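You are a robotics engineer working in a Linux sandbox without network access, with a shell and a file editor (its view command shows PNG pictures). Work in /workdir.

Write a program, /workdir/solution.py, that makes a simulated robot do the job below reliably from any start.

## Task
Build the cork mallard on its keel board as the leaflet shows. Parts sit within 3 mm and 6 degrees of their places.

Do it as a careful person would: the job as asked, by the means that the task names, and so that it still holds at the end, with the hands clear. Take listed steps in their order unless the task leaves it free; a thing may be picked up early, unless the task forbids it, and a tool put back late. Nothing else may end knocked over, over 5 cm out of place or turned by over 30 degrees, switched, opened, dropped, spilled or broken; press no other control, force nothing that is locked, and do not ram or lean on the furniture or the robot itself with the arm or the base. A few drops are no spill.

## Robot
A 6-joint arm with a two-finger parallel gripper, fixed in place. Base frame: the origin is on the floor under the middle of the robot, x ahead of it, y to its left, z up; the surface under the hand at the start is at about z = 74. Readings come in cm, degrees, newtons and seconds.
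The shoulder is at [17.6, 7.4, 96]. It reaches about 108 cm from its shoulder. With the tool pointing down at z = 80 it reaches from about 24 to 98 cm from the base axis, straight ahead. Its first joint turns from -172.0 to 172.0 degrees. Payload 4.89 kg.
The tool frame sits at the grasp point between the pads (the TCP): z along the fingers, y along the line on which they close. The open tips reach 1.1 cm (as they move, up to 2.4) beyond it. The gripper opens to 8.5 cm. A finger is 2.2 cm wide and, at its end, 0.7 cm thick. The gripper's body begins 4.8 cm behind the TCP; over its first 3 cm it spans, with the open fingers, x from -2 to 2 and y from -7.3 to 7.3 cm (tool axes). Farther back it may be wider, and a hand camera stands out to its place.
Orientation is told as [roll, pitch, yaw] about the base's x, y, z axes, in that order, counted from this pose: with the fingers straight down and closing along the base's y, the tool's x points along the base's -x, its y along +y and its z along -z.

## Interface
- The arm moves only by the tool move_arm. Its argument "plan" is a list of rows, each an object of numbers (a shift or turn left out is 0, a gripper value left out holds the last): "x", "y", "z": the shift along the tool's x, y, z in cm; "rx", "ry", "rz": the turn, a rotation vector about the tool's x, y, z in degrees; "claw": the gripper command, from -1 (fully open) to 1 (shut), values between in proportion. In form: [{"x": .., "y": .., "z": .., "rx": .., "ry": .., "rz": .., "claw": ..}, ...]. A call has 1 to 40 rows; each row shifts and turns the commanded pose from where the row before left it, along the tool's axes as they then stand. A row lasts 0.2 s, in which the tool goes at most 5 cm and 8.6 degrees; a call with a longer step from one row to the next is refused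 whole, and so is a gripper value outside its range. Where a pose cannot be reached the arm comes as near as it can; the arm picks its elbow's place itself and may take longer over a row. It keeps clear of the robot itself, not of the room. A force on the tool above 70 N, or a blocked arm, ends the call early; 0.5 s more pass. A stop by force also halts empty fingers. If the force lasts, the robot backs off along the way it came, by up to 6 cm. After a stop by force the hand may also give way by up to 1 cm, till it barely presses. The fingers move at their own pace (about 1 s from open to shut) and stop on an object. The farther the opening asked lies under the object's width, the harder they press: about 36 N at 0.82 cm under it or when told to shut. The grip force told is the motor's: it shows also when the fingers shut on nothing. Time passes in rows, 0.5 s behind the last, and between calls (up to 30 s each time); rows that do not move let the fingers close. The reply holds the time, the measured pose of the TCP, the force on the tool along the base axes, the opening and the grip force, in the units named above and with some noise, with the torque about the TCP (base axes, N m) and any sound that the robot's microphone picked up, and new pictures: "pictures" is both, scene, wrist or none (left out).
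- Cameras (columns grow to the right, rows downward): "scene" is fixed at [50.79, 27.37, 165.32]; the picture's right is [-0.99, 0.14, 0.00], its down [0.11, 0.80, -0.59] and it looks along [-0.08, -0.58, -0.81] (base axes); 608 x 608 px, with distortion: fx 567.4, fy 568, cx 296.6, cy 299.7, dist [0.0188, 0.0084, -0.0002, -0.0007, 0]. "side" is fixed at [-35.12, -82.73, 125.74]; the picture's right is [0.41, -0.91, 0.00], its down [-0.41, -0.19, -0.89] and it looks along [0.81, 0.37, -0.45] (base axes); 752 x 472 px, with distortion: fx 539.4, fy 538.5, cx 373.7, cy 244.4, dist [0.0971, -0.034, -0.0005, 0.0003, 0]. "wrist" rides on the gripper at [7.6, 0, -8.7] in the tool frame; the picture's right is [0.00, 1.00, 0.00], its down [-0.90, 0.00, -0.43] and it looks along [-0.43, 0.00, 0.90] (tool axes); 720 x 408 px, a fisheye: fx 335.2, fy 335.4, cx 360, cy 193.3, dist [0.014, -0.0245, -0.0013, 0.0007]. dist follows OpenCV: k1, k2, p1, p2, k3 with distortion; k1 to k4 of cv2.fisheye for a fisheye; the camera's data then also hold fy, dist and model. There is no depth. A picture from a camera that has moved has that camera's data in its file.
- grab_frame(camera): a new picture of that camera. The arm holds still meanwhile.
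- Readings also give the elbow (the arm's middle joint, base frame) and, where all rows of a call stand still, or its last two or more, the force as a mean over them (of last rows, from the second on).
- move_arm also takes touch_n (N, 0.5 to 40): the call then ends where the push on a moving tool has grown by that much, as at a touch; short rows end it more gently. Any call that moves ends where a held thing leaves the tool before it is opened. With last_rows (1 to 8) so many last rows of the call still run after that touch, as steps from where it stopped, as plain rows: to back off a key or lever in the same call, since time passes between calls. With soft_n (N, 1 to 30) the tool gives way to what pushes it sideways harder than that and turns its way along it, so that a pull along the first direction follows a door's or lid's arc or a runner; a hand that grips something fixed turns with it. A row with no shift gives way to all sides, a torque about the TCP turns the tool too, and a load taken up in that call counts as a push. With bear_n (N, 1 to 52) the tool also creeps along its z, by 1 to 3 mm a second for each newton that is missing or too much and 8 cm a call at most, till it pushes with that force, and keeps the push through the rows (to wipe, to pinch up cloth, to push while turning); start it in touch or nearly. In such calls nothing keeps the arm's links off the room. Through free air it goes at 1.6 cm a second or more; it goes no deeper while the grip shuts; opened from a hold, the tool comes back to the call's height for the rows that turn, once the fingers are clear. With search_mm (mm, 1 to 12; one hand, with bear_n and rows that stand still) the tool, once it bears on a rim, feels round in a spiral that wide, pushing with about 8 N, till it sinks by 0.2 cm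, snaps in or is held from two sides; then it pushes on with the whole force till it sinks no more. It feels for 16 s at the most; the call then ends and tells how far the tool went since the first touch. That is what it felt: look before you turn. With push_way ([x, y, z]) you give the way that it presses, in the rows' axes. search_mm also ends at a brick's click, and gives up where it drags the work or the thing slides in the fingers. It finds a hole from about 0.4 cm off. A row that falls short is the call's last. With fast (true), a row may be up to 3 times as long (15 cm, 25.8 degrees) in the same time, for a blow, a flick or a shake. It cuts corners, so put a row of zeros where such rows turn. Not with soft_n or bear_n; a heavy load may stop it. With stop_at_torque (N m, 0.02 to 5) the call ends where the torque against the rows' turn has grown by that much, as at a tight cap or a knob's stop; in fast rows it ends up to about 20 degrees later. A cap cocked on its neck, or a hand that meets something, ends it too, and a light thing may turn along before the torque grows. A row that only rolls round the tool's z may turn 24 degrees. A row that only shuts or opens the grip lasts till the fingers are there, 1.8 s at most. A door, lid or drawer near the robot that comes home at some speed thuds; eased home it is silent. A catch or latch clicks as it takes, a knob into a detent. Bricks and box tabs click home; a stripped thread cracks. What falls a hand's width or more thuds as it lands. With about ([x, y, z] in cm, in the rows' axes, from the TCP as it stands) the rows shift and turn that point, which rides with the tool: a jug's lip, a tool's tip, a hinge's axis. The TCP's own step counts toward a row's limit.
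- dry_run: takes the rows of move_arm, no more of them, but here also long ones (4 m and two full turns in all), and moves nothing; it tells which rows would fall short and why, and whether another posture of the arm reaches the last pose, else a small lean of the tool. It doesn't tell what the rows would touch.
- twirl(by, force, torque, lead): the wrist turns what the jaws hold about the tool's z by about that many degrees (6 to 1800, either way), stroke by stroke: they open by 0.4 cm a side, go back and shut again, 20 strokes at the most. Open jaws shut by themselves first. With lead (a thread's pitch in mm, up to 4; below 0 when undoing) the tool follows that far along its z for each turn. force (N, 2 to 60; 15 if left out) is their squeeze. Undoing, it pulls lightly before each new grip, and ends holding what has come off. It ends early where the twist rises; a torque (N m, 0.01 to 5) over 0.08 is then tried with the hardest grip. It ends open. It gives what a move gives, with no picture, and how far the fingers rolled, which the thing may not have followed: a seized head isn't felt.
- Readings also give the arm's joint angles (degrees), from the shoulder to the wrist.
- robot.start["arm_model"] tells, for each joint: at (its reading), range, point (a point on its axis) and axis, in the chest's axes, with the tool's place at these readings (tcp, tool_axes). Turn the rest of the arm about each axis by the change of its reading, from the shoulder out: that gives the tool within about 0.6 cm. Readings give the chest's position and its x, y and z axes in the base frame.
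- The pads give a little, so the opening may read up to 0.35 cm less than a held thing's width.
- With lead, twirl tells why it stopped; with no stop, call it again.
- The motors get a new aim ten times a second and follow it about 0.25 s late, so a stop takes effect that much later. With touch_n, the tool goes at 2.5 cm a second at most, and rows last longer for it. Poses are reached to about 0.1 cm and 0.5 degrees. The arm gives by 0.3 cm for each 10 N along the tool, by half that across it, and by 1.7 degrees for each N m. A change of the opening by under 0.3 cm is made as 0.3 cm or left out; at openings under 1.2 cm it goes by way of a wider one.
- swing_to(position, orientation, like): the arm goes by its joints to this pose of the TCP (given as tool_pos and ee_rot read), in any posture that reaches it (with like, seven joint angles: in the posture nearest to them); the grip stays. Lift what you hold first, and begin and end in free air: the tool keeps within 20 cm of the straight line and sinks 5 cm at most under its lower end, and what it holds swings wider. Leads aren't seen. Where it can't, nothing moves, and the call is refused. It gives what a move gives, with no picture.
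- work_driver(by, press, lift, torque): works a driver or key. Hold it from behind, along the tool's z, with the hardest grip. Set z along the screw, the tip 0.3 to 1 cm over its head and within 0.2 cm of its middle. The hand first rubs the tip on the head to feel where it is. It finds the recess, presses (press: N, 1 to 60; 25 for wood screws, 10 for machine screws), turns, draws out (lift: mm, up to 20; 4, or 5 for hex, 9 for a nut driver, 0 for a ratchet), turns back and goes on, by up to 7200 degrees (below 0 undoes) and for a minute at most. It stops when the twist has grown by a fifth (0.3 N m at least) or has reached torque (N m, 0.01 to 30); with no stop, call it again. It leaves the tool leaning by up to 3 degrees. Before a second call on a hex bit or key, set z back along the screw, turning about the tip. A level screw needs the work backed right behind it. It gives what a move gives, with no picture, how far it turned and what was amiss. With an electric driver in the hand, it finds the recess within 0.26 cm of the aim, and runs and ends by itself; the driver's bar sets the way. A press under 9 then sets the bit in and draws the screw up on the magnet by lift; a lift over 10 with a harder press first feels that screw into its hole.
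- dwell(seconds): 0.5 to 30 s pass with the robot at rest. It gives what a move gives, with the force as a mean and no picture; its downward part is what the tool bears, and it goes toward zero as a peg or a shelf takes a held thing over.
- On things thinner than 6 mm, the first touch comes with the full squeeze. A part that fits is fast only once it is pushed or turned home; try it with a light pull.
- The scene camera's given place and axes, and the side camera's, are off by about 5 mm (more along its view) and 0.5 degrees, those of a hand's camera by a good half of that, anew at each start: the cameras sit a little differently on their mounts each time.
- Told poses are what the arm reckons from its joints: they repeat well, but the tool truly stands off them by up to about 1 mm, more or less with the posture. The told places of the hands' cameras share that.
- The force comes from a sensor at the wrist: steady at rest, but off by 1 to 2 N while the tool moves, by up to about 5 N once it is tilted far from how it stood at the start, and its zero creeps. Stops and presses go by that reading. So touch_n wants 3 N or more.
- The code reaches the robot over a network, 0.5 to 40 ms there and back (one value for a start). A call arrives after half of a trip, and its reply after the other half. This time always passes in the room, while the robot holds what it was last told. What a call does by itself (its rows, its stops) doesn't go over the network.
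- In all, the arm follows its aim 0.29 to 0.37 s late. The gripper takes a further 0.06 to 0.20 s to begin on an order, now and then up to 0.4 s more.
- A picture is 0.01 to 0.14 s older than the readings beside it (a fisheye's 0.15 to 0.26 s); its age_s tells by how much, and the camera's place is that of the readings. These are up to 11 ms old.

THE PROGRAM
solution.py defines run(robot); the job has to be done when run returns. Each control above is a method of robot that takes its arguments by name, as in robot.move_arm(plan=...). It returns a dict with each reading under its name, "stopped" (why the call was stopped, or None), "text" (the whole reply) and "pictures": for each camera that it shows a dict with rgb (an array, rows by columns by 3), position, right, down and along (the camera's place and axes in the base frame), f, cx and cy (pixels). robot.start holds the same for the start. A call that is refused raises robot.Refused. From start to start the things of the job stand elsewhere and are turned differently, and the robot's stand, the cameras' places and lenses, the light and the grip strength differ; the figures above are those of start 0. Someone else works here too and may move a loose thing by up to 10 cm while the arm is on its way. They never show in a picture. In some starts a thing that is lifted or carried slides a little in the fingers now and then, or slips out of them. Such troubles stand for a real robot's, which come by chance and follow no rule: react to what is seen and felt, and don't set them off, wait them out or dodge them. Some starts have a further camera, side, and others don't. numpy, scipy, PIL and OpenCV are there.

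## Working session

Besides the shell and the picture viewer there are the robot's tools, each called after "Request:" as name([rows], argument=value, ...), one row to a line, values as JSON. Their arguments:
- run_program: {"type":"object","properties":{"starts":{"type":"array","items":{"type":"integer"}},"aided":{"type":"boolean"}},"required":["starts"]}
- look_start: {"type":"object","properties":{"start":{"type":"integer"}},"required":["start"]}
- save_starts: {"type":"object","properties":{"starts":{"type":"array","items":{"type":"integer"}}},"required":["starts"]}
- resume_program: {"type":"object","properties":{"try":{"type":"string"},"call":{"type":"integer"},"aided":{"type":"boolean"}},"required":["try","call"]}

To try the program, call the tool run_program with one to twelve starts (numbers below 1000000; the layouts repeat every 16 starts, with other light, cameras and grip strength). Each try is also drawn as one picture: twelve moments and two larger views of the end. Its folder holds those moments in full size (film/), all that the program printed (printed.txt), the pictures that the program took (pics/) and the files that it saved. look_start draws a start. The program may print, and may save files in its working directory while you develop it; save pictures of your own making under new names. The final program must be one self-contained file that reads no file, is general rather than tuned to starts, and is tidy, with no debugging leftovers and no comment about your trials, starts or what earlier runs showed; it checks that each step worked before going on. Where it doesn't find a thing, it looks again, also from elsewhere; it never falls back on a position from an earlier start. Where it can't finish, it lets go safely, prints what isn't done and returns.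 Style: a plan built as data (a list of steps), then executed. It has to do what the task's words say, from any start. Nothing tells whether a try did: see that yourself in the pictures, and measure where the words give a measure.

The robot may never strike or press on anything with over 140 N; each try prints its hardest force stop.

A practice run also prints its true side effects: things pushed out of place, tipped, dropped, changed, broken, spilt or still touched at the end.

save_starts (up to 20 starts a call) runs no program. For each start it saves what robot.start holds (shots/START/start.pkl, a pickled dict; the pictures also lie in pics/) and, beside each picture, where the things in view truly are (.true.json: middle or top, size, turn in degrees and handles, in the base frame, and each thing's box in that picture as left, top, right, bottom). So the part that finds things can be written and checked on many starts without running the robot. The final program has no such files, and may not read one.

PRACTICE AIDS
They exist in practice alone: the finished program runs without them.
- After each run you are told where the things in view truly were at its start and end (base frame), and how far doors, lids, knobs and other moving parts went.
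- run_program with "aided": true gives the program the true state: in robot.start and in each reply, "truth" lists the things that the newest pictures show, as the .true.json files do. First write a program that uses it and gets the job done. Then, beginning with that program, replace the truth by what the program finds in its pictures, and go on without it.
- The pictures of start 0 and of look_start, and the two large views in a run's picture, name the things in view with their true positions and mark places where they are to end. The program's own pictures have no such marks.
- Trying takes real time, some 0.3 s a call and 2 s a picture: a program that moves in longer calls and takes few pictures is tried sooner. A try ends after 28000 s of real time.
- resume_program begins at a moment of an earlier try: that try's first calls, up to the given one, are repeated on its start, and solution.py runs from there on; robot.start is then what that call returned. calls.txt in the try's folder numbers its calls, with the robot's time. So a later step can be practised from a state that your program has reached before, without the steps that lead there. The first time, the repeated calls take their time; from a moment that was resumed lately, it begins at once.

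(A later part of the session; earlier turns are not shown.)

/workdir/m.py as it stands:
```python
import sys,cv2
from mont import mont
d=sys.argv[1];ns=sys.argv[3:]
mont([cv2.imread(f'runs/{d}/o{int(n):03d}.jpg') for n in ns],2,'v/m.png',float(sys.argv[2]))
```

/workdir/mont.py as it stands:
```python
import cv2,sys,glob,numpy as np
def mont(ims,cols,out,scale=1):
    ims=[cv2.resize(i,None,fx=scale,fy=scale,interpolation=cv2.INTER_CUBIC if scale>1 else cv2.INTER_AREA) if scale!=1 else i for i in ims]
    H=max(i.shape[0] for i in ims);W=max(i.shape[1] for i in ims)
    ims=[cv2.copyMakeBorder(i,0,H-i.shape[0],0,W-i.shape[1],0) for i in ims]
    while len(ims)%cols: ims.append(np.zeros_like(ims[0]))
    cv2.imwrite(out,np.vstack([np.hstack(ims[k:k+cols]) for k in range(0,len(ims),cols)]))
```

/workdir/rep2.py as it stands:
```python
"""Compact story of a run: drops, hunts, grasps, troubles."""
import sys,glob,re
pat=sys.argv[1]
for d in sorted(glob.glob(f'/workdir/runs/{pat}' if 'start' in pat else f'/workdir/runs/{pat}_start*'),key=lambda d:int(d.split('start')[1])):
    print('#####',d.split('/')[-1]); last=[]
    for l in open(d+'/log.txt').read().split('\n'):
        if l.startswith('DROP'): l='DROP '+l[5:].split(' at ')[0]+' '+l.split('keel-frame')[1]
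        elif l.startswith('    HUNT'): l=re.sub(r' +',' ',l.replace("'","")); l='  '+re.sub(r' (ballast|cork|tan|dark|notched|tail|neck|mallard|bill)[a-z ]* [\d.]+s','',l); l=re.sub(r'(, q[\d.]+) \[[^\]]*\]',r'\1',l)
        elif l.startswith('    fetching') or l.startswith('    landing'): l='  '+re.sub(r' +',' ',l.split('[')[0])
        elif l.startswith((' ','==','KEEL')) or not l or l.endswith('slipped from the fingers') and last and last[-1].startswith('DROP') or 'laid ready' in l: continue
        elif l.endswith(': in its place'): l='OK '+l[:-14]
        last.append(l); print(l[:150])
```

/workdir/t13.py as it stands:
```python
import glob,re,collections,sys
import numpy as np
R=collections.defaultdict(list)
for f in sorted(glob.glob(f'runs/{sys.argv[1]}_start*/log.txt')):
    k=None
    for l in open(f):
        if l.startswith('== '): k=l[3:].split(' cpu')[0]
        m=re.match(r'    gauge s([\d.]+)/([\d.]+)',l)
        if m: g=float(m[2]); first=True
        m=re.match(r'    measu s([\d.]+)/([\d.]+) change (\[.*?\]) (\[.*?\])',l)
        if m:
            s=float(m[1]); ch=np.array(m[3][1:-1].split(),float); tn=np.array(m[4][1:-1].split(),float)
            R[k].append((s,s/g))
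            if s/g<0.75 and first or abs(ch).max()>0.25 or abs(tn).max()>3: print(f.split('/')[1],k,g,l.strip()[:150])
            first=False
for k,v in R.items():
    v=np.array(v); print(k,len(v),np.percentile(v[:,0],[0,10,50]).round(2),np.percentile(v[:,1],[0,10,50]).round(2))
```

Request:
run_program(starts=[43,54,52,53,39,40,41,42,44,45,46,47])

```text
start 43: the program ran to its end; ended at 491 s after 264 calls; force stops 0; side effects: none; picture: runs/018_start43/film.png
truly, at the start (base frame, cm): ballast weight middle [47.0, -37.9, 74.7], turned -53.0 degrees; ballast weight middle [52.3, -17.1, 74.7], turned -8.0 degrees; tan cork ring middle [25.9, -52.8, 74.9], turned -141.0 degrees; dark cork ring middle [89.7, -20.3, 74.9], turned 52.0 degrees; notched cork ring middle [40.7, -76.6, 74.9], turned 114.0 degrees; tail board middle [39.9, -33.3, 75.5], turned -165.0 degrees; cork back middle [70.9, -11.0, 75.8], turned -118.0 degrees; neck collar middle [54.7, -25.8, 74.4], turned -117.0 degrees; mallard head middle [59.5, -57.0, 76.9], turned -35.0 degrees; bill middle [70.5, -40.7, 74.9], turned -140.0 degrees; keel board middle [56.6, -41.0, 80.9], turned -135.0 degrees
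truly, at the end (base frame, cm): ballast weight middle [55.1, -42.6, 78.9], turned -164.0 degrees; ballast weight middle [58.6, -39.0, 78.9], turned -26.0 degrees; tan cork ring middle [56.6, -41.0, 79.1], turned -135.0 degrees; dark cork ring middle [56.6, -41.0, 80.8], turned -135.0 degrees; notched cork ring middle [56.7, -41.0, 82.5], turned -135.0 degrees; tail board middle [64.6, -33.0, 83.9], turned -135.0 degrees; cork back middle [56.6, -41.0, 85.2], turned -135.0 degrees; neck collar middle [51.1, -46.5, 84.7], turned -135.0 degrees; mallard head middle [50.7, -46.9, 88.1], turned -135.0 degrees; bill middle [47.8, -49.8, 88.6], turned -135.0 degrees; keel board middle [56.6, -41.0, 80.9], turned -135.0 degrees; leaflet middle [79.9, -58.8, 87.3], turned -138.0 degrees
The mallard is built.

start 54: the program ran to its end; ended at 771 s after 381 calls; force stops 0; side effects: none; picture: runs/018_start54/film.png
truly, at the start (base frame, cm): ballast weight middle [69.3, -15.8, 74.7], turned 137.0 degrees; ballast weight middle [75.2, -60.6, 74.7], turned 177.0 degrees; tan cork ring middle [37.9, -58.6, 74.9], turned 39.0 degrees; dark cork ring middle [96.6, -25.0, 74.9], turned -153.0 degrees; notched cork ring middle [51.4, -81.4, 74.9], turned 1.0 degrees; tail board middle [54.4, -31.3, 75.5], turned -131.0 degrees; cork back middle [85.6, -5.7, 75.8], turned -126.0 degrees; neck collar middle [71.7, -24.7, 74.4], turned -145.0 degrees; mallard head middle [61.7, -65.0, 76.9], turned 117.0 degrees; bill middle [78.0, -47.6, 74.9], turned -119.0 degrees
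truly, at the end (base frame, cm): ballast weight middle [65.7, -46.1, 78.9], turned -9.0 degrees; ballast weight middle [69.2, -42.5, 78.9], turned -172.0 degrees; tan cork ring middle [67.3, -44.5, 79.1], turned -135.0 degrees; dark cork ring middle [67.2, -44.5, 80.8], turned -135.0 degrees; notched cork ring middle [67.2, -44.5, 82.5], turned -135.0 degrees; tail board middle [75.3, -36.5, 83.9], turned -135.0 degrees; cork back middle [67.3, -44.6, 85.2], turned -135.0 degrees; neck collar middle [61.7, -50.0, 84.7], turned -135.0 degrees; mallard head middle [61.3, -50.5, 88.1], turned -135.0 degrees; bill middle [58.4, -53.3, 88.6], turned -135.0 degrees; keel board middle [67.2, -44.5, 80.9], turned -135.0 degrees; leaflet middle [90.5, -67.0, 87.3], turned -130.0 degrees
The mallard is built.

start 52: the program ran to its end; ended at 531 s after 272 calls; force stops 0; side effects: none; picture: runs/018_start52/film.png
truly, at the start (base frame, cm): ballast weight middle [48.7, -36.9, 74.7], turned 160.0 degrees; ballast weight middle [48.4, -49.4, 74.7], turned 169.0 degrees; tan cork ring middle [20.0, -69.9, 74.9], turned -133.0 degrees; dark cork ring middle [72.6, -37.8, 74.9], turned -136.0 degrees; notched cork ring middle [32.3, -86.6, 74.9], turned 50.0 degrees; tail board middle [41.7, -56.1, 75.5], turned -129.0 degrees; cork back middle [62.3, -22.6, 75.8], turned 64.0 degrees; neck collar middle [70.0, -61.4, 74.4], turned -126.0 degrees; mallard head middle [51.3, -74.9, 76.9], turned 80.0 degrees; bill middle [64.8, -67.9, 74.9], turned -116.0 degrees
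truly, at the end (base frame, cm): ballast weight middle [55.0, -56.6, 78.9], turned 145.0 degrees; ballast weight middle [51.4, -60.1, 78.9], turned 71.0 degrees; tan cork ring middle [53.0, -58.6, 79.1], turned -135.0 degrees; dark cork ring middle [53.1, -58.7, 80.8], turned -135.0 degrees; notched cork ring middle [53.1, -58.6, 82.5], turned -135.0 degrees; tail board middle [61.0, -50.6, 83.9], turned -134.0 degrees; cork back middle [53.0, -58.7, 85.2], turned -135.0 degrees; neck collar middle [47.5, -64.2, 84.7], turned -135.0 degrees; mallard head middle [47.1, -64.6, 88.1], turned -135.0 degrees; bill middle [44.2, -67.4, 88.6], turned -135.0 degrees; keel board middle [53.0, -58.6, 80.9], turned -135.0 degrees; leaflet middle [64.9, -89.1, 87.3], turned -133.0 degrees
The mallard is built.

start 53: the program ran to its end; ended at 548 s after 281 calls; force stops 0; side effects: none; picture: runs/018_start53/film.png
truly, at the start (base frame, cm): ballast weight middle [67.0, -61.4, 74.7], turned 57.0 degrees; ballast weight middle [48.4, -32.8, 74.7], turned -177.0 degrees; tan cork ring middle [24.7, -61.3, 74.9], turned -134.0 degrees; dark cork ring middle [83.3, -27.8, 74.9], turned -127.0 degrees; notched cork ring middle [40.9, -72.3, 74.9], turned -144.0 degrees; tail board middle [40.1, -45.6, 75.5], turned 152.0 degrees; cork back middle [71.9, -16.6, 75.8], turned -141.0 degrees; neck collar middle [47.4, -42.6, 74.4], turned 126.0 degrees; mallard head middle [57.4, -85.4, 76.9], turned -2.0 degrees; bill middle [70.2, -48.5, 74.9], turned 68.0 degrees
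truly, at the end (base frame, cm): ballast weight middle [55.1, -49.6, 78.9], turned 107.0 degrees; ballast weight middle [58.6, -46.0, 78.9], turned -177.0 degrees; tan cork ring middle [56.6, -48.1, 79.1], turned -135.0 degrees; dark cork ring middle [56.6, -48.1, 80.8], turned -135.0 degrees; notched cork ring middle [56.6, -48.1, 82.5], turned -135.0 degrees; tail board middle [64.6, -40.0, 83.9], turned -135.0 degrees; cork back middle [56.6, -48.0, 85.2], turned -135.0 degrees; neck collar middle [51.0, -53.6, 84.7], turned 45.0 degrees; mallard head middle [50.7, -54.1, 88.1], turned -135.0 degrees; bill middle [47.8, -56.9, 88.6], turned -136.0 degrees; keel board middle [56.6, -48.1, 80.9], turned -135.0 degrees; leaflet middle [80.9, -70.2, 87.3], turned -130.0 degrees
The mallard is built.

start 39: the program ran to its end; ended at 705 s after 331 calls; force stops 0; side effects: none; picture: runs/018_start39/film.png
truly, at the start (base frame, cm): ballast weight middle [61.7, -56.1, 74.7], turned 93.0 degrees; ballast weight middle [28.0, -45.2, 74.7], turned 35.0 degrees; tan cork ring middle [24.6, -61.6, 74.9], turned -134.0 degrees; dark cork ring middle [89.8, -30.5, 74.9], turned -47.0 degrees; notched cork ring middle [35.4, -70.5, 74.9], turned -131.0 degrees; tail board middle [39.8, -40.2, 75.5], turned 43.0 degrees; cork back middle [63.1, -23.9, 75.8], turned -133.0 degrees; neck collar middle [49.7, -36.6, 74.4], turned -164.0 degrees; mallard head middle [55.6, -68.2, 76.9], turned 114.0 degrees; bill middle [78.1, -42.8, 74.9], turned -21.0 degrees
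truly, at the end (base frame, cm): ballast weight middle [55.1, -49.6, 78.9], turned 9.0 degrees; ballast weight middle [58.6, -46.0, 78.9], turned 33.0 degrees; tan cork ring middle [56.6, -48.0, 79.1], turned -135.0 degrees; dark cork ring middle [56.5, -48.1, 80.8], turned -135.0 degrees; notched cork ring middle [56.6, -48.1, 82.5], turned -135.0 degrees; tail board middle [64.6, -40.1, 83.9], turned -135.0 degrees; cork back middle [56.6, -48.1, 85.2], turned -135.0 degrees; neck collar middle [51.1, -53.6, 84.7], turned 135.0 degrees; mallard head middle [50.7, -54.1, 88.1], turned -135.0 degrees; bill middle [47.8, -56.9, 88.6], turned -135.0 degrees; keel board middle [56.6, -48.1, 80.9], turned -135.0 degrees; leaflet middle [78.3, -70.4, 87.3], turned -140.0 degrees
The mallard is built.

start 40: the program ran to its end; ended at 514 s after 259 calls; force stops 0; side effects: none; picture: runs/018_start40/film.png
truly, at the start (base frame, cm): ballast weight middle [44.7, -33.0, 74.7], turned -141.0 degrees; ballast weight middle [52.7, -31.8, 74.7], turned 105.0 degrees; tan cork ring middle [19.1, -60.4, 74.9], turned -126.0 degrees; dark cork ring middle [76.3, -25.6, 74.9], turned -138.0 degrees; notched cork ring middle [33.4, -67.7, 74.9], turned -135.0 degrees; tail board middle [33.8, -45.8, 75.5], turned 126.0 degrees; cork back middle [62.2, -16.4, 75.8], turned -150.0 degrees; neck collar middle [41.0, -43.8, 74.4], turned -35.0 degrees; mallard head middle [47.9, -71.5, 76.9], turned -97.0 degrees; bill middle [55.2, -56.3, 74.9], turned -128.0 degrees
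truly, at the end (base frame, cm): ballast weight middle [51.5, -46.0, 78.9], turned -14.0 degrees; ballast weight middle [55.0, -42.5, 78.9], turned 45.0 degrees; tan cork ring middle [53.1, -44.5, 79.1], turned -135.0 degrees; dark cork ring middle [53.0, -44.5, 80.8], turned -135.0 degrees; notched cork ring middle [53.1, -44.5, 82.5], turned -135.0 degrees; tail board middle [61.1, -36.5, 83.9], turned -135.0 degrees; cork back middle [53.1, -44.5, 85.2], turned -135.0 degrees; neck collar middle [47.5, -49.9, 84.7], turned 46.0 degrees; mallard head middle [47.1, -50.5, 88.1], turned -135.0 degrees; bill middle [44.2, -53.2, 88.6], turned -135.0 degrees; keel board middle [53.1, -44.5, 80.9], turned -135.0 degrees; leaflet middle [76.9, -59.7, 87.3], turned -127.0 degrees
The mallard is built.

start 41: the program ran to its end; ended at 585 s after 299 calls; force stops 0; side effects: none; picture: runs/018_start41/film.png
truly, at the start (base frame, cm): ballast weight middle [43.4, -71.1, 74.7], turned 129.0 degrees; ballast weight middle [65.1, -47.1, 74.7], turned -40.0 degrees; tan cork ring middle [14.9, -68.2, 74.9], turned -135.0 degrees; dark cork ring middle [78.8, -36.4, 74.9], turned -166.0 degrees; notched cork ring middle [37.6, -93.5, 74.9], turned 130.0 degrees; tail board middle [33.6, -48.4, 75.5], turned -17.0 degrees; cork back middle [62.9, -20.9, 75.8], turned 23.0 degrees; neck collar middle [40.9, -43.5, 74.4], turned 18.0 degrees; mallard head middle [47.0, -78.6, 76.9], turned -143.0 degrees; bill middle [62.7, -65.3, 74.9], turned 44.0 degrees; keel board middle [49.5, -55.2, 80.9], turned -135.0 degrees
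truly, at the end (base frame, cm): ballast weight middle [48.0, -56.6, 78.9], turned 140.0 degrees; tan cork ring middle [49.5, -55.1, 79.1], turned -135.0 degrees; dark cork ring middle [49.5, -55.1, 80.8], turned -135.0 degrees; notched cork ring middle [49.6, -55.1, 82.5], turned -135.0 degrees; tail board middle [57.6, -47.2, 83.9], turned -135.0 degrees; cork back middle [49.5, -55.2, 85.2], turned -135.0 degrees; neck collar middle [44.0, -60.6, 84.7], turned 45.0 degrees; mallard head middle [43.6, -61.1, 88.1], turned -136.0 degrees; bill middle [40.7, -63.9, 88.6], turned -135.0 degrees; keel board middle [49.5, -55.1, 80.9], turned -135.0 degrees; leaflet middle [78.3, -69.1, 87.3], turned -135.0 degrees
The mallard is built.

start 42: the program ran to its end; ended at 471 s after 247 calls; force stops 0; side effects: none; picture: runs/018_start42/film.png
truly, at the start (base frame, cm): ballast weight middle [44.4, -46.4, 74.7], turned -77.0 degrees; ballast weight middle [46.8, -27.9, 74.7], turned 156.0 degrees; tan cork ring middle [28.4, -57.3, 74.9], turned -136.0 degrees; dark cork ring middle [89.7, -31.8, 74.9], turned -132.0 degrees; notched cork ring middle [42.5, -70.1, 74.9], turned -126.0 degrees; tail board middle [42.3, -40.1, 75.5], turned -136.0 degrees; cork back middle [74.5, -17.8, 75.8], turned -128.0 degrees; neck collar middle [51.2, -34.6, 74.4], turned -126.0 degrees; mallard head middle [60.7, -60.1, 76.9], turned 176.0 degrees; bill middle [60.9, -29.3, 74.9], turned 146.0 degrees; keel board middle [60.1, -44.5, 80.9], turned -135.0 degrees
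truly, at the end (base frame, cm): ballast weight middle [58.6, -46.0, 78.9], turned 132.0 degrees; ballast weight middle [62.1, -42.4, 78.9], turned 153.0 degrees; tan cork ring middle [60.1, -44.4, 79.1], turned -135.0 degrees; dark cork ring middle [60.2, -44.5, 80.8], turned -135.0 degrees; notched cork ring middle [60.1, -44.5, 82.5], turned -135.0 degrees; tail board middle [68.2, -36.5, 83.9], turned -135.0 degrees; cork back middle [60.1, -44.5, 85.2], turned -135.0 degrees; neck collar middle [54.6, -50.0, 84.7], turned -45.0 degrees; mallard head middle [54.2, -50.4, 88.1], turned -135.0 degrees; bill middle [51.3, -53.2, 88.6], turned -135.0 degrees; keel board middle [60.1, -44.5, 80.9], turned -135.0 degrees; leaflet middle [82.6, -65.7, 87.3], turned -138.0 degrees
The mallard is built.

start 44: the program ran to its end; ended at 622 s after 322 calls; force stops 0; side effects: none; picture: runs/018_start44/film.png
truly, at the start (base frame, cm): ballast weight middle [56.1, -62.5, 74.7], turned 0.0 degrees; ballast weight middle [47.8, -34.9, 74.7], turned -109.0 degrees; tan cork ring middle [30.8, -57.5, 74.9], turned -137.0 degrees; dark cork ring middle [86.0, -20.5, 74.9], turned -138.0 degrees; notched cork ring middle [43.0, -78.9, 74.9], turned 110.0 degrees; tail board middle [43.2, -42.9, 75.5], turned 115.0 degrees; cork back middle [69.7, -14.3, 75.8], turned 63.0 degrees; neck collar middle [60.1, -28.6, 74.4], turned -45.0 degrees; mallard head middle [62.7, -65.4, 76.9], turned 65.0 degrees; bill middle [97.0, -34.7, 74.9], turned 7.0 degrees; keel board middle [60.1, -44.5, 80.9], turned -135.0 degrees
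truly, at the end (base frame, cm): ballast weight middle [62.2, -42.5, 78.9], turned 51.0 degrees; ballast weight middle [58.6, -46.0, 78.9], turned 73.0 degrees; tan cork ring middle [60.1, -44.5, 79.1], turned -135.0 degrees; dark cork ring middle [60.1, -44.5, 80.8], turned -135.0 degrees; notched cork ring middle [60.2, -44.5, 82.5], turned -135.0 degrees; tail board middle [68.2, -36.6, 83.9], turned -135.0 degrees; cork back middle [60.2, -44.4, 85.2], turned -135.0 degrees; neck collar middle [54.6, -50.0, 84.7], turned -135.0 degrees; mallard head middle [54.2, -50.5, 88.1], turned -135.0 degrees; bill middle [51.3, -53.2, 88.6], turned -135.0 degrees; keel board middle [60.1, -44.5, 80.9], turned -135.0 degrees; leaflet middle [83.7, -65.8, 87.3], turned -132.0 degrees
The mallard is built.

start 45: the program ran to its end; ended at 473 s after 244 calls; force stops 0; side effects: none; picture: runs/018_start45/film.png
truly, at the start (base frame, cm): ballast weight middle [53.0, -38.9, 74.7], turned -44.0 degrees; ballast weight middle [58.9, -67.9, 74.7], turned -159.0 degrees; tan cork ring middle [23.7, -58.3, 74.9], turned -137.0 degrees; dark cork ring middle [87.2, -29.4, 74.9], turned 70.0 degrees; notched cork ring middle [34.4, -78.7, 74.9], turned -49.0 degrees; tail board middle [41.2, -39.5, 75.5], turned -91.0 degrees; cork back middle [72.3, -18.7, 75.8], turned 40.0 degrees; neck collar middle [58.2, -29.7, 74.4], turned -133.0 degrees; mallard head middle [53.4, -84.7, 76.9], turned 147.0 degrees; bill middle [71.4, -50.2, 74.9], turned 78.0 degrees
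truly, at the end (base frame, cm): ballast weight middle [55.0, -49.5, 78.9], turned -135.0 degrees; ballast weight middle [58.6, -46.0, 78.9], turned -145.0 degrees; tan cork ring middle [56.5, -48.0, 79.1], turned -135.0 degrees; dark cork ring middle [56.6, -48.0, 80.8], turned -135.0 degrees; notched cork ring middle [56.6, -48.1, 82.5], turned -135.0 degrees; tail board middle [64.6, -40.0, 83.9], turned -135.0 degrees; cork back middle [56.5, -48.1, 85.2], turned -135.0 degrees; neck collar middle [51.1, -53.5, 84.7], turned -135.0 degrees; mallard head middle [50.7, -54.1, 88.1], turned -135.0 degrees; bill middle [47.8, -56.9, 88.6], turned -134.0 degrees; keel board middle [56.6, -48.0, 80.9], turned -135.0 degrees; leaflet middle [79.1, -70.0, 87.3], turned -133.0 degrees
The mallard is built.

start 46: the program ran to its end; ended at 490 s after 257 calls; force stops 0; side effects: none; picture: runs/018_start46/film.png
truly, at the start (base frame, cm): ballast weight middle [40.8, -44.2, 74.7], turned 156.0 degrees; ballast weight middle [26.9, -47.3, 74.7], turned -46.0 degrees; tan cork ring middle [12.4, -72.5, 74.9], turned -150.0 degrees; dark cork ring middle [85.0, -47.1, 74.9], turned -53.0 degrees; notched cork ring middle [27.1, -85.8, 74.9], turned -131.0 degrees; tail board middle [30.5, -53.5, 75.5], turned -156.0 degrees; cork back middle [57.4, -23.7, 75.8], turned -130.0 degrees; neck collar middle [44.8, -37.4, 74.4], turned -174.0 degrees; mallard head middle [57.8, -69.5, 76.9], turned 103.0 degrees; bill middle [71.2, -51.4, 74.9], turned -49.0 degrees
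truly, at the end (base frame, cm): ballast weight middle [48.0, -56.6, 78.9], turned -28.0 degrees; ballast weight middle [51.5, -53.1, 78.9], turned -63.0 degrees; tan cork ring middle [49.6, -55.2, 79.1], turned -135.0 degrees; dark cork ring middle [49.6, -55.1, 80.8], turned -135.0 degrees; notched cork ring middle [49.5, -55.1, 82.5], turned -135.0 degrees; tail board middle [57.5, -47.1, 83.9], turned -135.0 degrees; cork back middle [49.5, -55.2, 85.2], turned -135.0 degrees; neck collar middle [44.0, -60.7, 84.7], turned -134.0 degrees; mallard head middle [43.6, -61.1, 88.1], turned -135.0 degrees; bill middle [40.7, -63.9, 88.6], turned -135.0 degrees; keel board middle [49.5, -55.1, 80.9], turned -135.0 degrees; leaflet middle [70.7, -80.3, 87.3], turned -130.0 degrees
The mallard is built.

start 47: the program ran to its end; ended at 610 s after 310 calls; force stops 0; side effects: none; picture: runs/018_start47/film.png
truly, at the start (base frame, cm): ballast weight middle [48.8, -35.5, 74.7], turned 42.0 degrees; ballast weight middle [69.2, -36.3, 74.7], turned -124.0 degrees; tan cork ring middle [17.1, -62.5, 74.9], turned -140.0 degrees; dark cork ring middle [84.8, -28.9, 74.9], turned 117.0 degrees; notched cork ring middle [37.0, -79.8, 74.9], turned 149.0 degrees; tail board middle [36.4, -43.4, 75.5], turned -26.0 degrees; cork back middle [59.6, -15.1, 75.8], turned 45.0 degrees; neck collar middle [73.8, -44.2, 74.4], turned 18.0 degrees; mallard head middle [43.1, -63.0, 76.9], turned 0.0 degrees; bill middle [64.5, -29.1, 74.9], turned -162.0 degrees
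truly, at the end (base frame, cm): ballast weight middle [51.6, -46.0, 78.9], turned -50.0 degrees; tan cork ring middle [53.1, -44.5, 79.1], turned -135.0 degrees; dark cork ring middle [53.0, -44.5, 80.8], turned -135.0 degrees; notched cork ring middle [53.0, -44.5, 82.5], turned -135.0 degrees; tail board middle [61.1, -36.5, 83.9], turned -135.0 degrees; cork back middle [53.1, -44.5, 85.2], turned -135.0 degrees; neck collar middle [47.6, -50.0, 84.7], turned 45.0 degrees; mallard head middle [47.2, -50.5, 88.1], turned -135.0 degrees; bill middle [44.2, -53.3, 88.6], turned -135.0 degrees; keel board middle [53.1, -44.5, 80.9], turned -135.0 degrees; leaflet middle [75.4, -67.3, 87.3], turned -139.0 degrees
The mallard is built.
```

```bash
cd /workdir && python rep2.py 018 | grep -v "^OK" ; for s in 41 47; do grep -n "refine \(ballast\|notched\)" runs/018_start$s/log.txt | cut -c1-170; done; python t13.py 018
```

```text
##### 018_start39
cork back: it slipped from the fingers
   HUNT1 low-0.1 [q0.94 [ 63.6 -23.97 75.65] yaw-132 tilt0, q0.86 yaw-132 tilt180] o60
bill: it slipped from the fingers
   HUNT2 low-0.0 [q0.83 [ 75.73 -41.22 75.03] yaw44 tilt5, q0.74 yaw44 tilt161] o93
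   HUNT3 low-0.0 [q0.79 [ 75.65 -41.34 74.39] yaw44 tilt161, q0.68 yaw45 tilt6] o96
   fetching_grasp 1.2s cost24.04 lean17 
bill: the fingers didn't close on it
   HUNT4 low0.0 [q0.73 [ 76.15 -40.33 75.02] yaw36 tilt5, q0.72 yaw35 tilt161] o101
   HUNT5 low0.0 [q0.79 [ 76.02 -40.42 74.42] yaw35 tilt161, q0.68 yaw36 tilt5] o104
   fetching_grasp 1.4s cost23.19 lean22 
bill: the fingers didn't close on it
   HUNT6 low-0.0 [q0.73 [ 76.65 -40.83 75.04] yaw43 tilt5, q0.67 yaw43 tilt159] o109
   HUNT7 low0.0 [q0.78 [ 76.51 -40.94 74.39] yaw43 tilt161, q0.67 yaw43 tilt5] o112
   fetching_grasp 1.1s cost19.58 lean36 
   landing 1.0s cost10.39 lean57 
   HUNT8 low-0.1 [q0.90 [ 75.93 -38.65 74.79] yaw-101 tilt1, q0.71 yaw-101 tilt164] o119
The mallard is built.
##### 018_start40
   fetching_grasp 0.5s cost1.95 lean0 
   landing 2.4s cost0.74 lean0 
The mallard is built.
##### 018_start41
   fetching_grasp 6.0s cost13.89 lean46 
   fetching_grasp 6.1s cost13.32 lean46 
   landing 0.7s cost3.64 lean29 
   HUNT1 low-0.1 [q0.89 [ 69.98 -52.9 74.81] yaw59 tilt2, q0.71 yaw58 tilt162] o92
The mallard is built.
##### 018_start42
The mallard is built.
##### 018_start43
   fetching_grasp 0.4s cost0.50 lean0 
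   landing 0.9s cost0.27 lean0 
The mallard is built.
##### 018_start44
notched cork ring: it can't be made out in the fingers
   landing 0.3s cost0.88 lean0 
   HUNT1 low-0.2 [q0.85 [ 42.84 -64.92 74.68] yaw150 tilt0, q0.48 yaw-30 tilt179] o43
notched cork ring: it can't be made out in the fingers
   landing 0.3s cost0.89 lean0 
notched cork ring: it slipped from the fingers
   HUNT2 low-0.1 [q0.79 [ 42.76 -65.48 74.73] yaw150 tilt0, q0.50 yaw-30 tilt178] o54
The mallard is built.
##### 018_start45
The mallard is built.
##### 018_start46
The mallard is built.
##### 018_start47
dark cork ring: it slipped from the fingers
   HUNT1 low-0.2 [q0.90 [ 78.28 -31.81 74.66] yaw136 tilt0, q0.85 yaw136 tilt180] o33
notched cork ring: it can't be made out in the fingers
   landing 0.3s cost0.94 lean0 
   HUNT2 low-0.1 [q0.89 [ 28.15 -62.02 74.71] yaw-91 tilt0, q0.49 yaw-91 tilt173] o51
   HUNT3 low-0.4 [q0.04 [ 20.66 -101.17 76.41] yaw-57 tilt145, q0.03 yaw-49 tilt3] o76
   HUNT4 low0.1 [q0.93 [ 59.64 -14.95 75.86] yaw45 tilt1, q0.85 yaw45 tilt180] o81
The mallard is built.
##### 018_start52
   fetching_grasp 1.0s cost0.75 lean0 
   landing 0.6s cost0.85 lean0 
The mallard is built.
##### 018_start53
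   fetching_grasp 0.4s cost0.00 lean0 
bill: the fingers didn't close on it
   HUNT1 low-0.2 [q0.85 [ 79.58 -49.55 74.78] yaw80 tilt8, q0.66 yaw77 tilt158] o7
   HUNT2 low-0.0 [q0.88 [ 79.58 -49.56 74.85] yaw79 tilt2, q0.60 yaw79 tilt166] o10
   fetching_grasp 1.2s cost8.02 lean37 
   fetching_grasp 1.1s cost6.67 lean45 
   landing 0.5s cost3.23 lean45 
The mallard is built.
##### 018_start54
   fetching_grasp 0.5s cost1.95 lean0 
   landing 0.8s cost0.79 lean0 
ballast weight: it slipped from the fingers
   HUNT1 low-0.1 [q0.89 [ 67.25 -31.85 74.67] yaw-99 tilt2, q0.88 yaw-163 tilt4] o11
tan cork ring: it slipped from the fingers
   HUNT2 low-0.1 [q0.94 [ 36.11 -54.83 74.84] yaw57 tilt0, q0.43 yaw-124 tilt3] o35
tail board: it slipped from the fingers
   HUNT3 low-0.2 [q0.91 [ 64.63 -34.48 75.43] yaw-134 tilt3, q0.72 yaw-135 tilt170] o70
   fetching_grasp 3.4s cost7.14 lean12 
   fetching_grasp 3.8s cost5.57 lean8 
   landing 0.3s cost1.05 lean8 
mallard head: it slipped from the fingers
   HUNT4 low-0.3 [q0.78 [ 71.69 -68.74 75.66] yaw-110 tilt90, q0.63 yaw-111 tilt122] o107
   HUNT5 low-0.2 [q0.71 [ 71.7 -68.71 75.78] yaw-109 tilt90, q0.57 yaw-109 tilt106] o110
   fetching_grasp 0.9s cost8.18 lean36 
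   landing 1.2s cost4.04 lean50 
mallard head: it slipped from the fingers
   HUNT6 low-0.3 [q0.80 [ 70.3 -68.82 75.73] yaw-98 tilt91, q0.56 yaw-98 tilt90] o117
   HUNT7 low-0.2 [q0.77 [ 70.29 -68.82 75.77] yaw-98 tilt90, q0.55 yaw-98 tilt122] o120
   fetching_grasp 0.8s cost7.89 lean37 
   landing 1.2s cost4.01 lean48 
   HUNT8 low-0.1 [q0.80 [ 66.9 -64.99 76.88] yaw118 tilt0, q0.57 yaw-62 tilt17] o127
The mallard is built.
41:    refine ballast weight q0.85 colour0.87 mid[-13.79  14.04  -4.2 ] [-13.79  14.04  -4.2 ] [0.  0.  0.2] o4
62:    refine ballast weight q0.80 colour0.85 mid[ 0.04 -0.01  0.  ] [ 0.04 -0.01  0.  ] [0.  0.  0.1] o9
63:    refine ballast weight q0.76 colour0.85 mid[ 0.03 -0.   -0.03] [ 0.03 -0.   -0.03] [0.1 0.1 0.7] o10
69:    refine ballast weight q0.85 colour0.87 mid[ -3.   -19.38  -4.2 ] [ -3.   -19.38  -4.2 ] [ 0.   0.  14.3] o12
88:    refine ballast weight q0.82 colour0.85 mid[ 0.03 -0.07  0.  ] [ 0.03 -0.07  0.  ] [0.  0.  0.1] o17
89:    refine ballast weight q0.83 colour0.85 mid[ 0.03 -0.08  0.03] [ 0.03 -0.08  0.03] [0.2 0.1 0.3] o18
159:    refine notched cork ring q0.69 colour0.79 mid[35.41 18.9  -7.68] [35.59 19.07 -7.68] [ -0.   -0.  -94.8] o38
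186:    refine notched cork ring q0.65 colour0.63 mid[-0.04  0.01  0.  ] [-0.04  0.01  0.  ] [0.  0.  0.5] o44
187:    refine notched cork ring q0.70 colour0.64 mid[-0.06  0.02 -0.05] [-0.05  0.02 -0.05] [-0.3 -0.1  0.4] o45
41:    refine ballast weight q0.86 colour0.87 mid[ -0.17 -10.93  -4.2 ] [ -0.17 -10.93  -4.2 ] [ 0.   0.  11.7] o4
59:    refine ballast weight q0.82 colour0.85 mid[0.02 0.07 0.  ] [0.02 0.07 0.  ] [0.  0.  0.1] o9
60:    refine ballast weight q0.82 colour0.85 mid[0.02 0.07 0.01] [0.01 0.07 0.01] [0.1 0.2 0.3] o10
66:    refine ballast weight q0.86 colour0.87 mid[  2.27 -15.28  -4.2 ] [  2.27 -15.28  -4.2 ] [ 0.   0.  14.6] o12
87:    refine ballast weight q0.77 colour0.85 mid[-0.03  0.03  0.  ] [-0.03  0.03  0.  ] [0.  0.  0.1] o17
88:    refine ballast weight q0.77 colour0.85 mid[-0.03  0.03 -0.01] [-0.03  0.03 -0.01] [ 0.1 -0.1  0.2] o18
182:    refine notched cork ring q0.77 colour0.75 mid[36.41 13.56 -7.68] [36.54 13.72 -7.68] [  0.    0.  -75.7] o46
208:    refine notched cork ring q0.12 colour0.07 mid[-0.11 -0.06  0.  ] [-0.11 -0.06  0.  ] [ 0.   0.  -0.1] o49
209:    refine notched cork ring q0.13 colour0.08 mid[-0.07 -0.06 -0.11] [-0.07 -0.06 -0.11] [-0.2 -0.6  0. ] o50
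214:    refine notched cork ring q0.77 colour0.77 mid[30.09 -5.34 -7.68] [30.14 -5.46 -7.68] [ 0.   0.  44.1] o55
239:    refine notched cork ring q0.61 colour0.53 mid[ 0.04 -0.06  0.  ] [ 0.04 -0.06  0.  ] [ 0.   0.  -0.3] o61
240:    refine notched cork ring q0.63 colour0.53 mid[ 0.06 -0.05  0.06] [ 0.06 -0.04  0.06] [ 0.7 -0.4 -0.2] o62
018_start39 bill 0.73 measu s0.64/0.64 change [ 0.2  -0.07 -0.45] [0.3 0.1 3.9] bias [0. 0. 0.] [0. 0. 0.] o115
018_start40 ballast weight 0.88 measu s0.65/0.68 change [-0.03 -0.03 -0.03] [-0.1 -0.3  0. ] seat [-0.01 -0.02  3.08] [0.1 0.2 0.1] o17
018_start43 tan cork ring 0.97 measu s0.52/0.92 change [ 0.02 -0.06 -0.06] [ 3.9 -0.1  0.5] seat [0.01 0.12 9.63] [ 4.1  0.1 -0.5] o25
018_start43 cork back 0.96 measu s0.60/0.95 change [-0.61  0.    0.12] [0.1 1.1 0.1] seat [-0.61 -0.01  4.56] [ 0.2 -1.  -0.2] o63
018_start44 tan cork ring 0.97 measu s0.47/0.92 change [-0.   -0.04 -0.08] [ 4.4 -0.1  0.6] seat [-0.12  0.05  9.67] [ 4.1  0.3 -0.6] o22
018_start44 notched cork ring 0.93 measu s0.32/0.32 change [-0.  0.  0.] [-0.  0. -0.] seat [ 0.01 -0.06  6.42] [-0.4 -0.   0.1] o40
018_start45 ballast weight 0.91 measu s0.68/0.68 change [-0.03 -0.02 -0.01] [ 0.1  0.  -0. ] seat [-0.06 -0.07  3.05] [ 0.1 -0.   0.1] o14
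018_start45 cork back 0.96 measu s0.67/0.96 change [-0.53 -0.01  0.1 ] [ 0.3  1.7 -0. ] seat [-0.47  0.09  4.45] [ 0.2 -1.8  0.1] o58
018_start47 notched cork ring 0.94 measu s0.34/0.34 change [0. 0. 0.] [-0.  0. -0.] seat [-0.04  0.    6.44] [ 0.1  0.1 -0.2] o48
018_start47 tail board 0.95 measu s0.59/0.93 change [0.03 0.01 0.04] [ 0.1  4.5 -0.4] seat [-0.15  0.17  2.77] [-0.3  4.4  0.5] o66
018_start54 ballast weight 0.88 measu s0.63/0.64 change [-0.03  0.03  0.01] [-0.   0.3  0. ] seat [-0.03  0.04  3.06] [-0.3 -0.  -0. ] o25
ballast weight 72 [0.62 0.7  0.76] [0.7  0.78 0.87]
tan cork ring 48 [0.47 0.87 0.91] [0.48 0.9  0.94]
dark cork ring 48 [0.68 0.7  0.76] [0.71 0.76 0.81]
notched cork ring 52 [0.27 0.85 0.91] [0.29 0.93 0.99]
tail board 61 [0.59 0.8  0.93] [0.62 0.84 1.  ]
cork back 50 [0.6  0.65 0.78] [0.62 0.67 0.8 ]
neck collar 36 [0.57 0.74 0.85] [0.61 0.78 0.89]
mallard head 38 [0.53 0.67 0.7 ] [0.77 0.94 1.  ]
bill 38 [0.64 0.72 0.84] [0.82 0.87 1.02]
```

```bash
cd /workdir && ls && wc -l src/*.py && cat mk.sh && python m.py 018_start41 0.6 17 44 && cp v/m.png v/m41.png && python m.py 018_start47 0.6 17 61 && cp v/m.png v/m47.png
```

```text
ba.py
cam.py
col.py
dev.py
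drop.py
e1.py
e2.py
e3.py
ed.py
g1.py
h1.py
hz.py
lab.py
lib0.py
load.py
m.py
m1.py
m2.py
m3.py
m4.py
m5.py
meas.py
mk.sh
mkshim.py
mont.py
mount0.npy
old
p1.py
pics
proto.py
rep.py
rep2.py
runs
shapefit.py
shim.py
shots
solution.py
src
start0
survey.py
t1.py
t10.py
t11.py
t12.py
t13.py
t2.py
t3.py
t4.py
t5.py
t6.py
t7.py
t8.py
t9.py
v
   511 src/a_vision.py
   252 src/b_parts.py
   136 src/d_find.py
   138 src/e_arm.py
   199 src/f_bench.py
   101 src/f_hunt.py
    36 src/g_plan.py
   181 src/h_choose.py
   177 src/i_work.py
   339 src/j_build.py
  2070 total
#!/bin/sh
cd /workdir && cat src/[a-z]_*.py "$@" > solution.py && python -c "import solution" && wc -l solution.py
```

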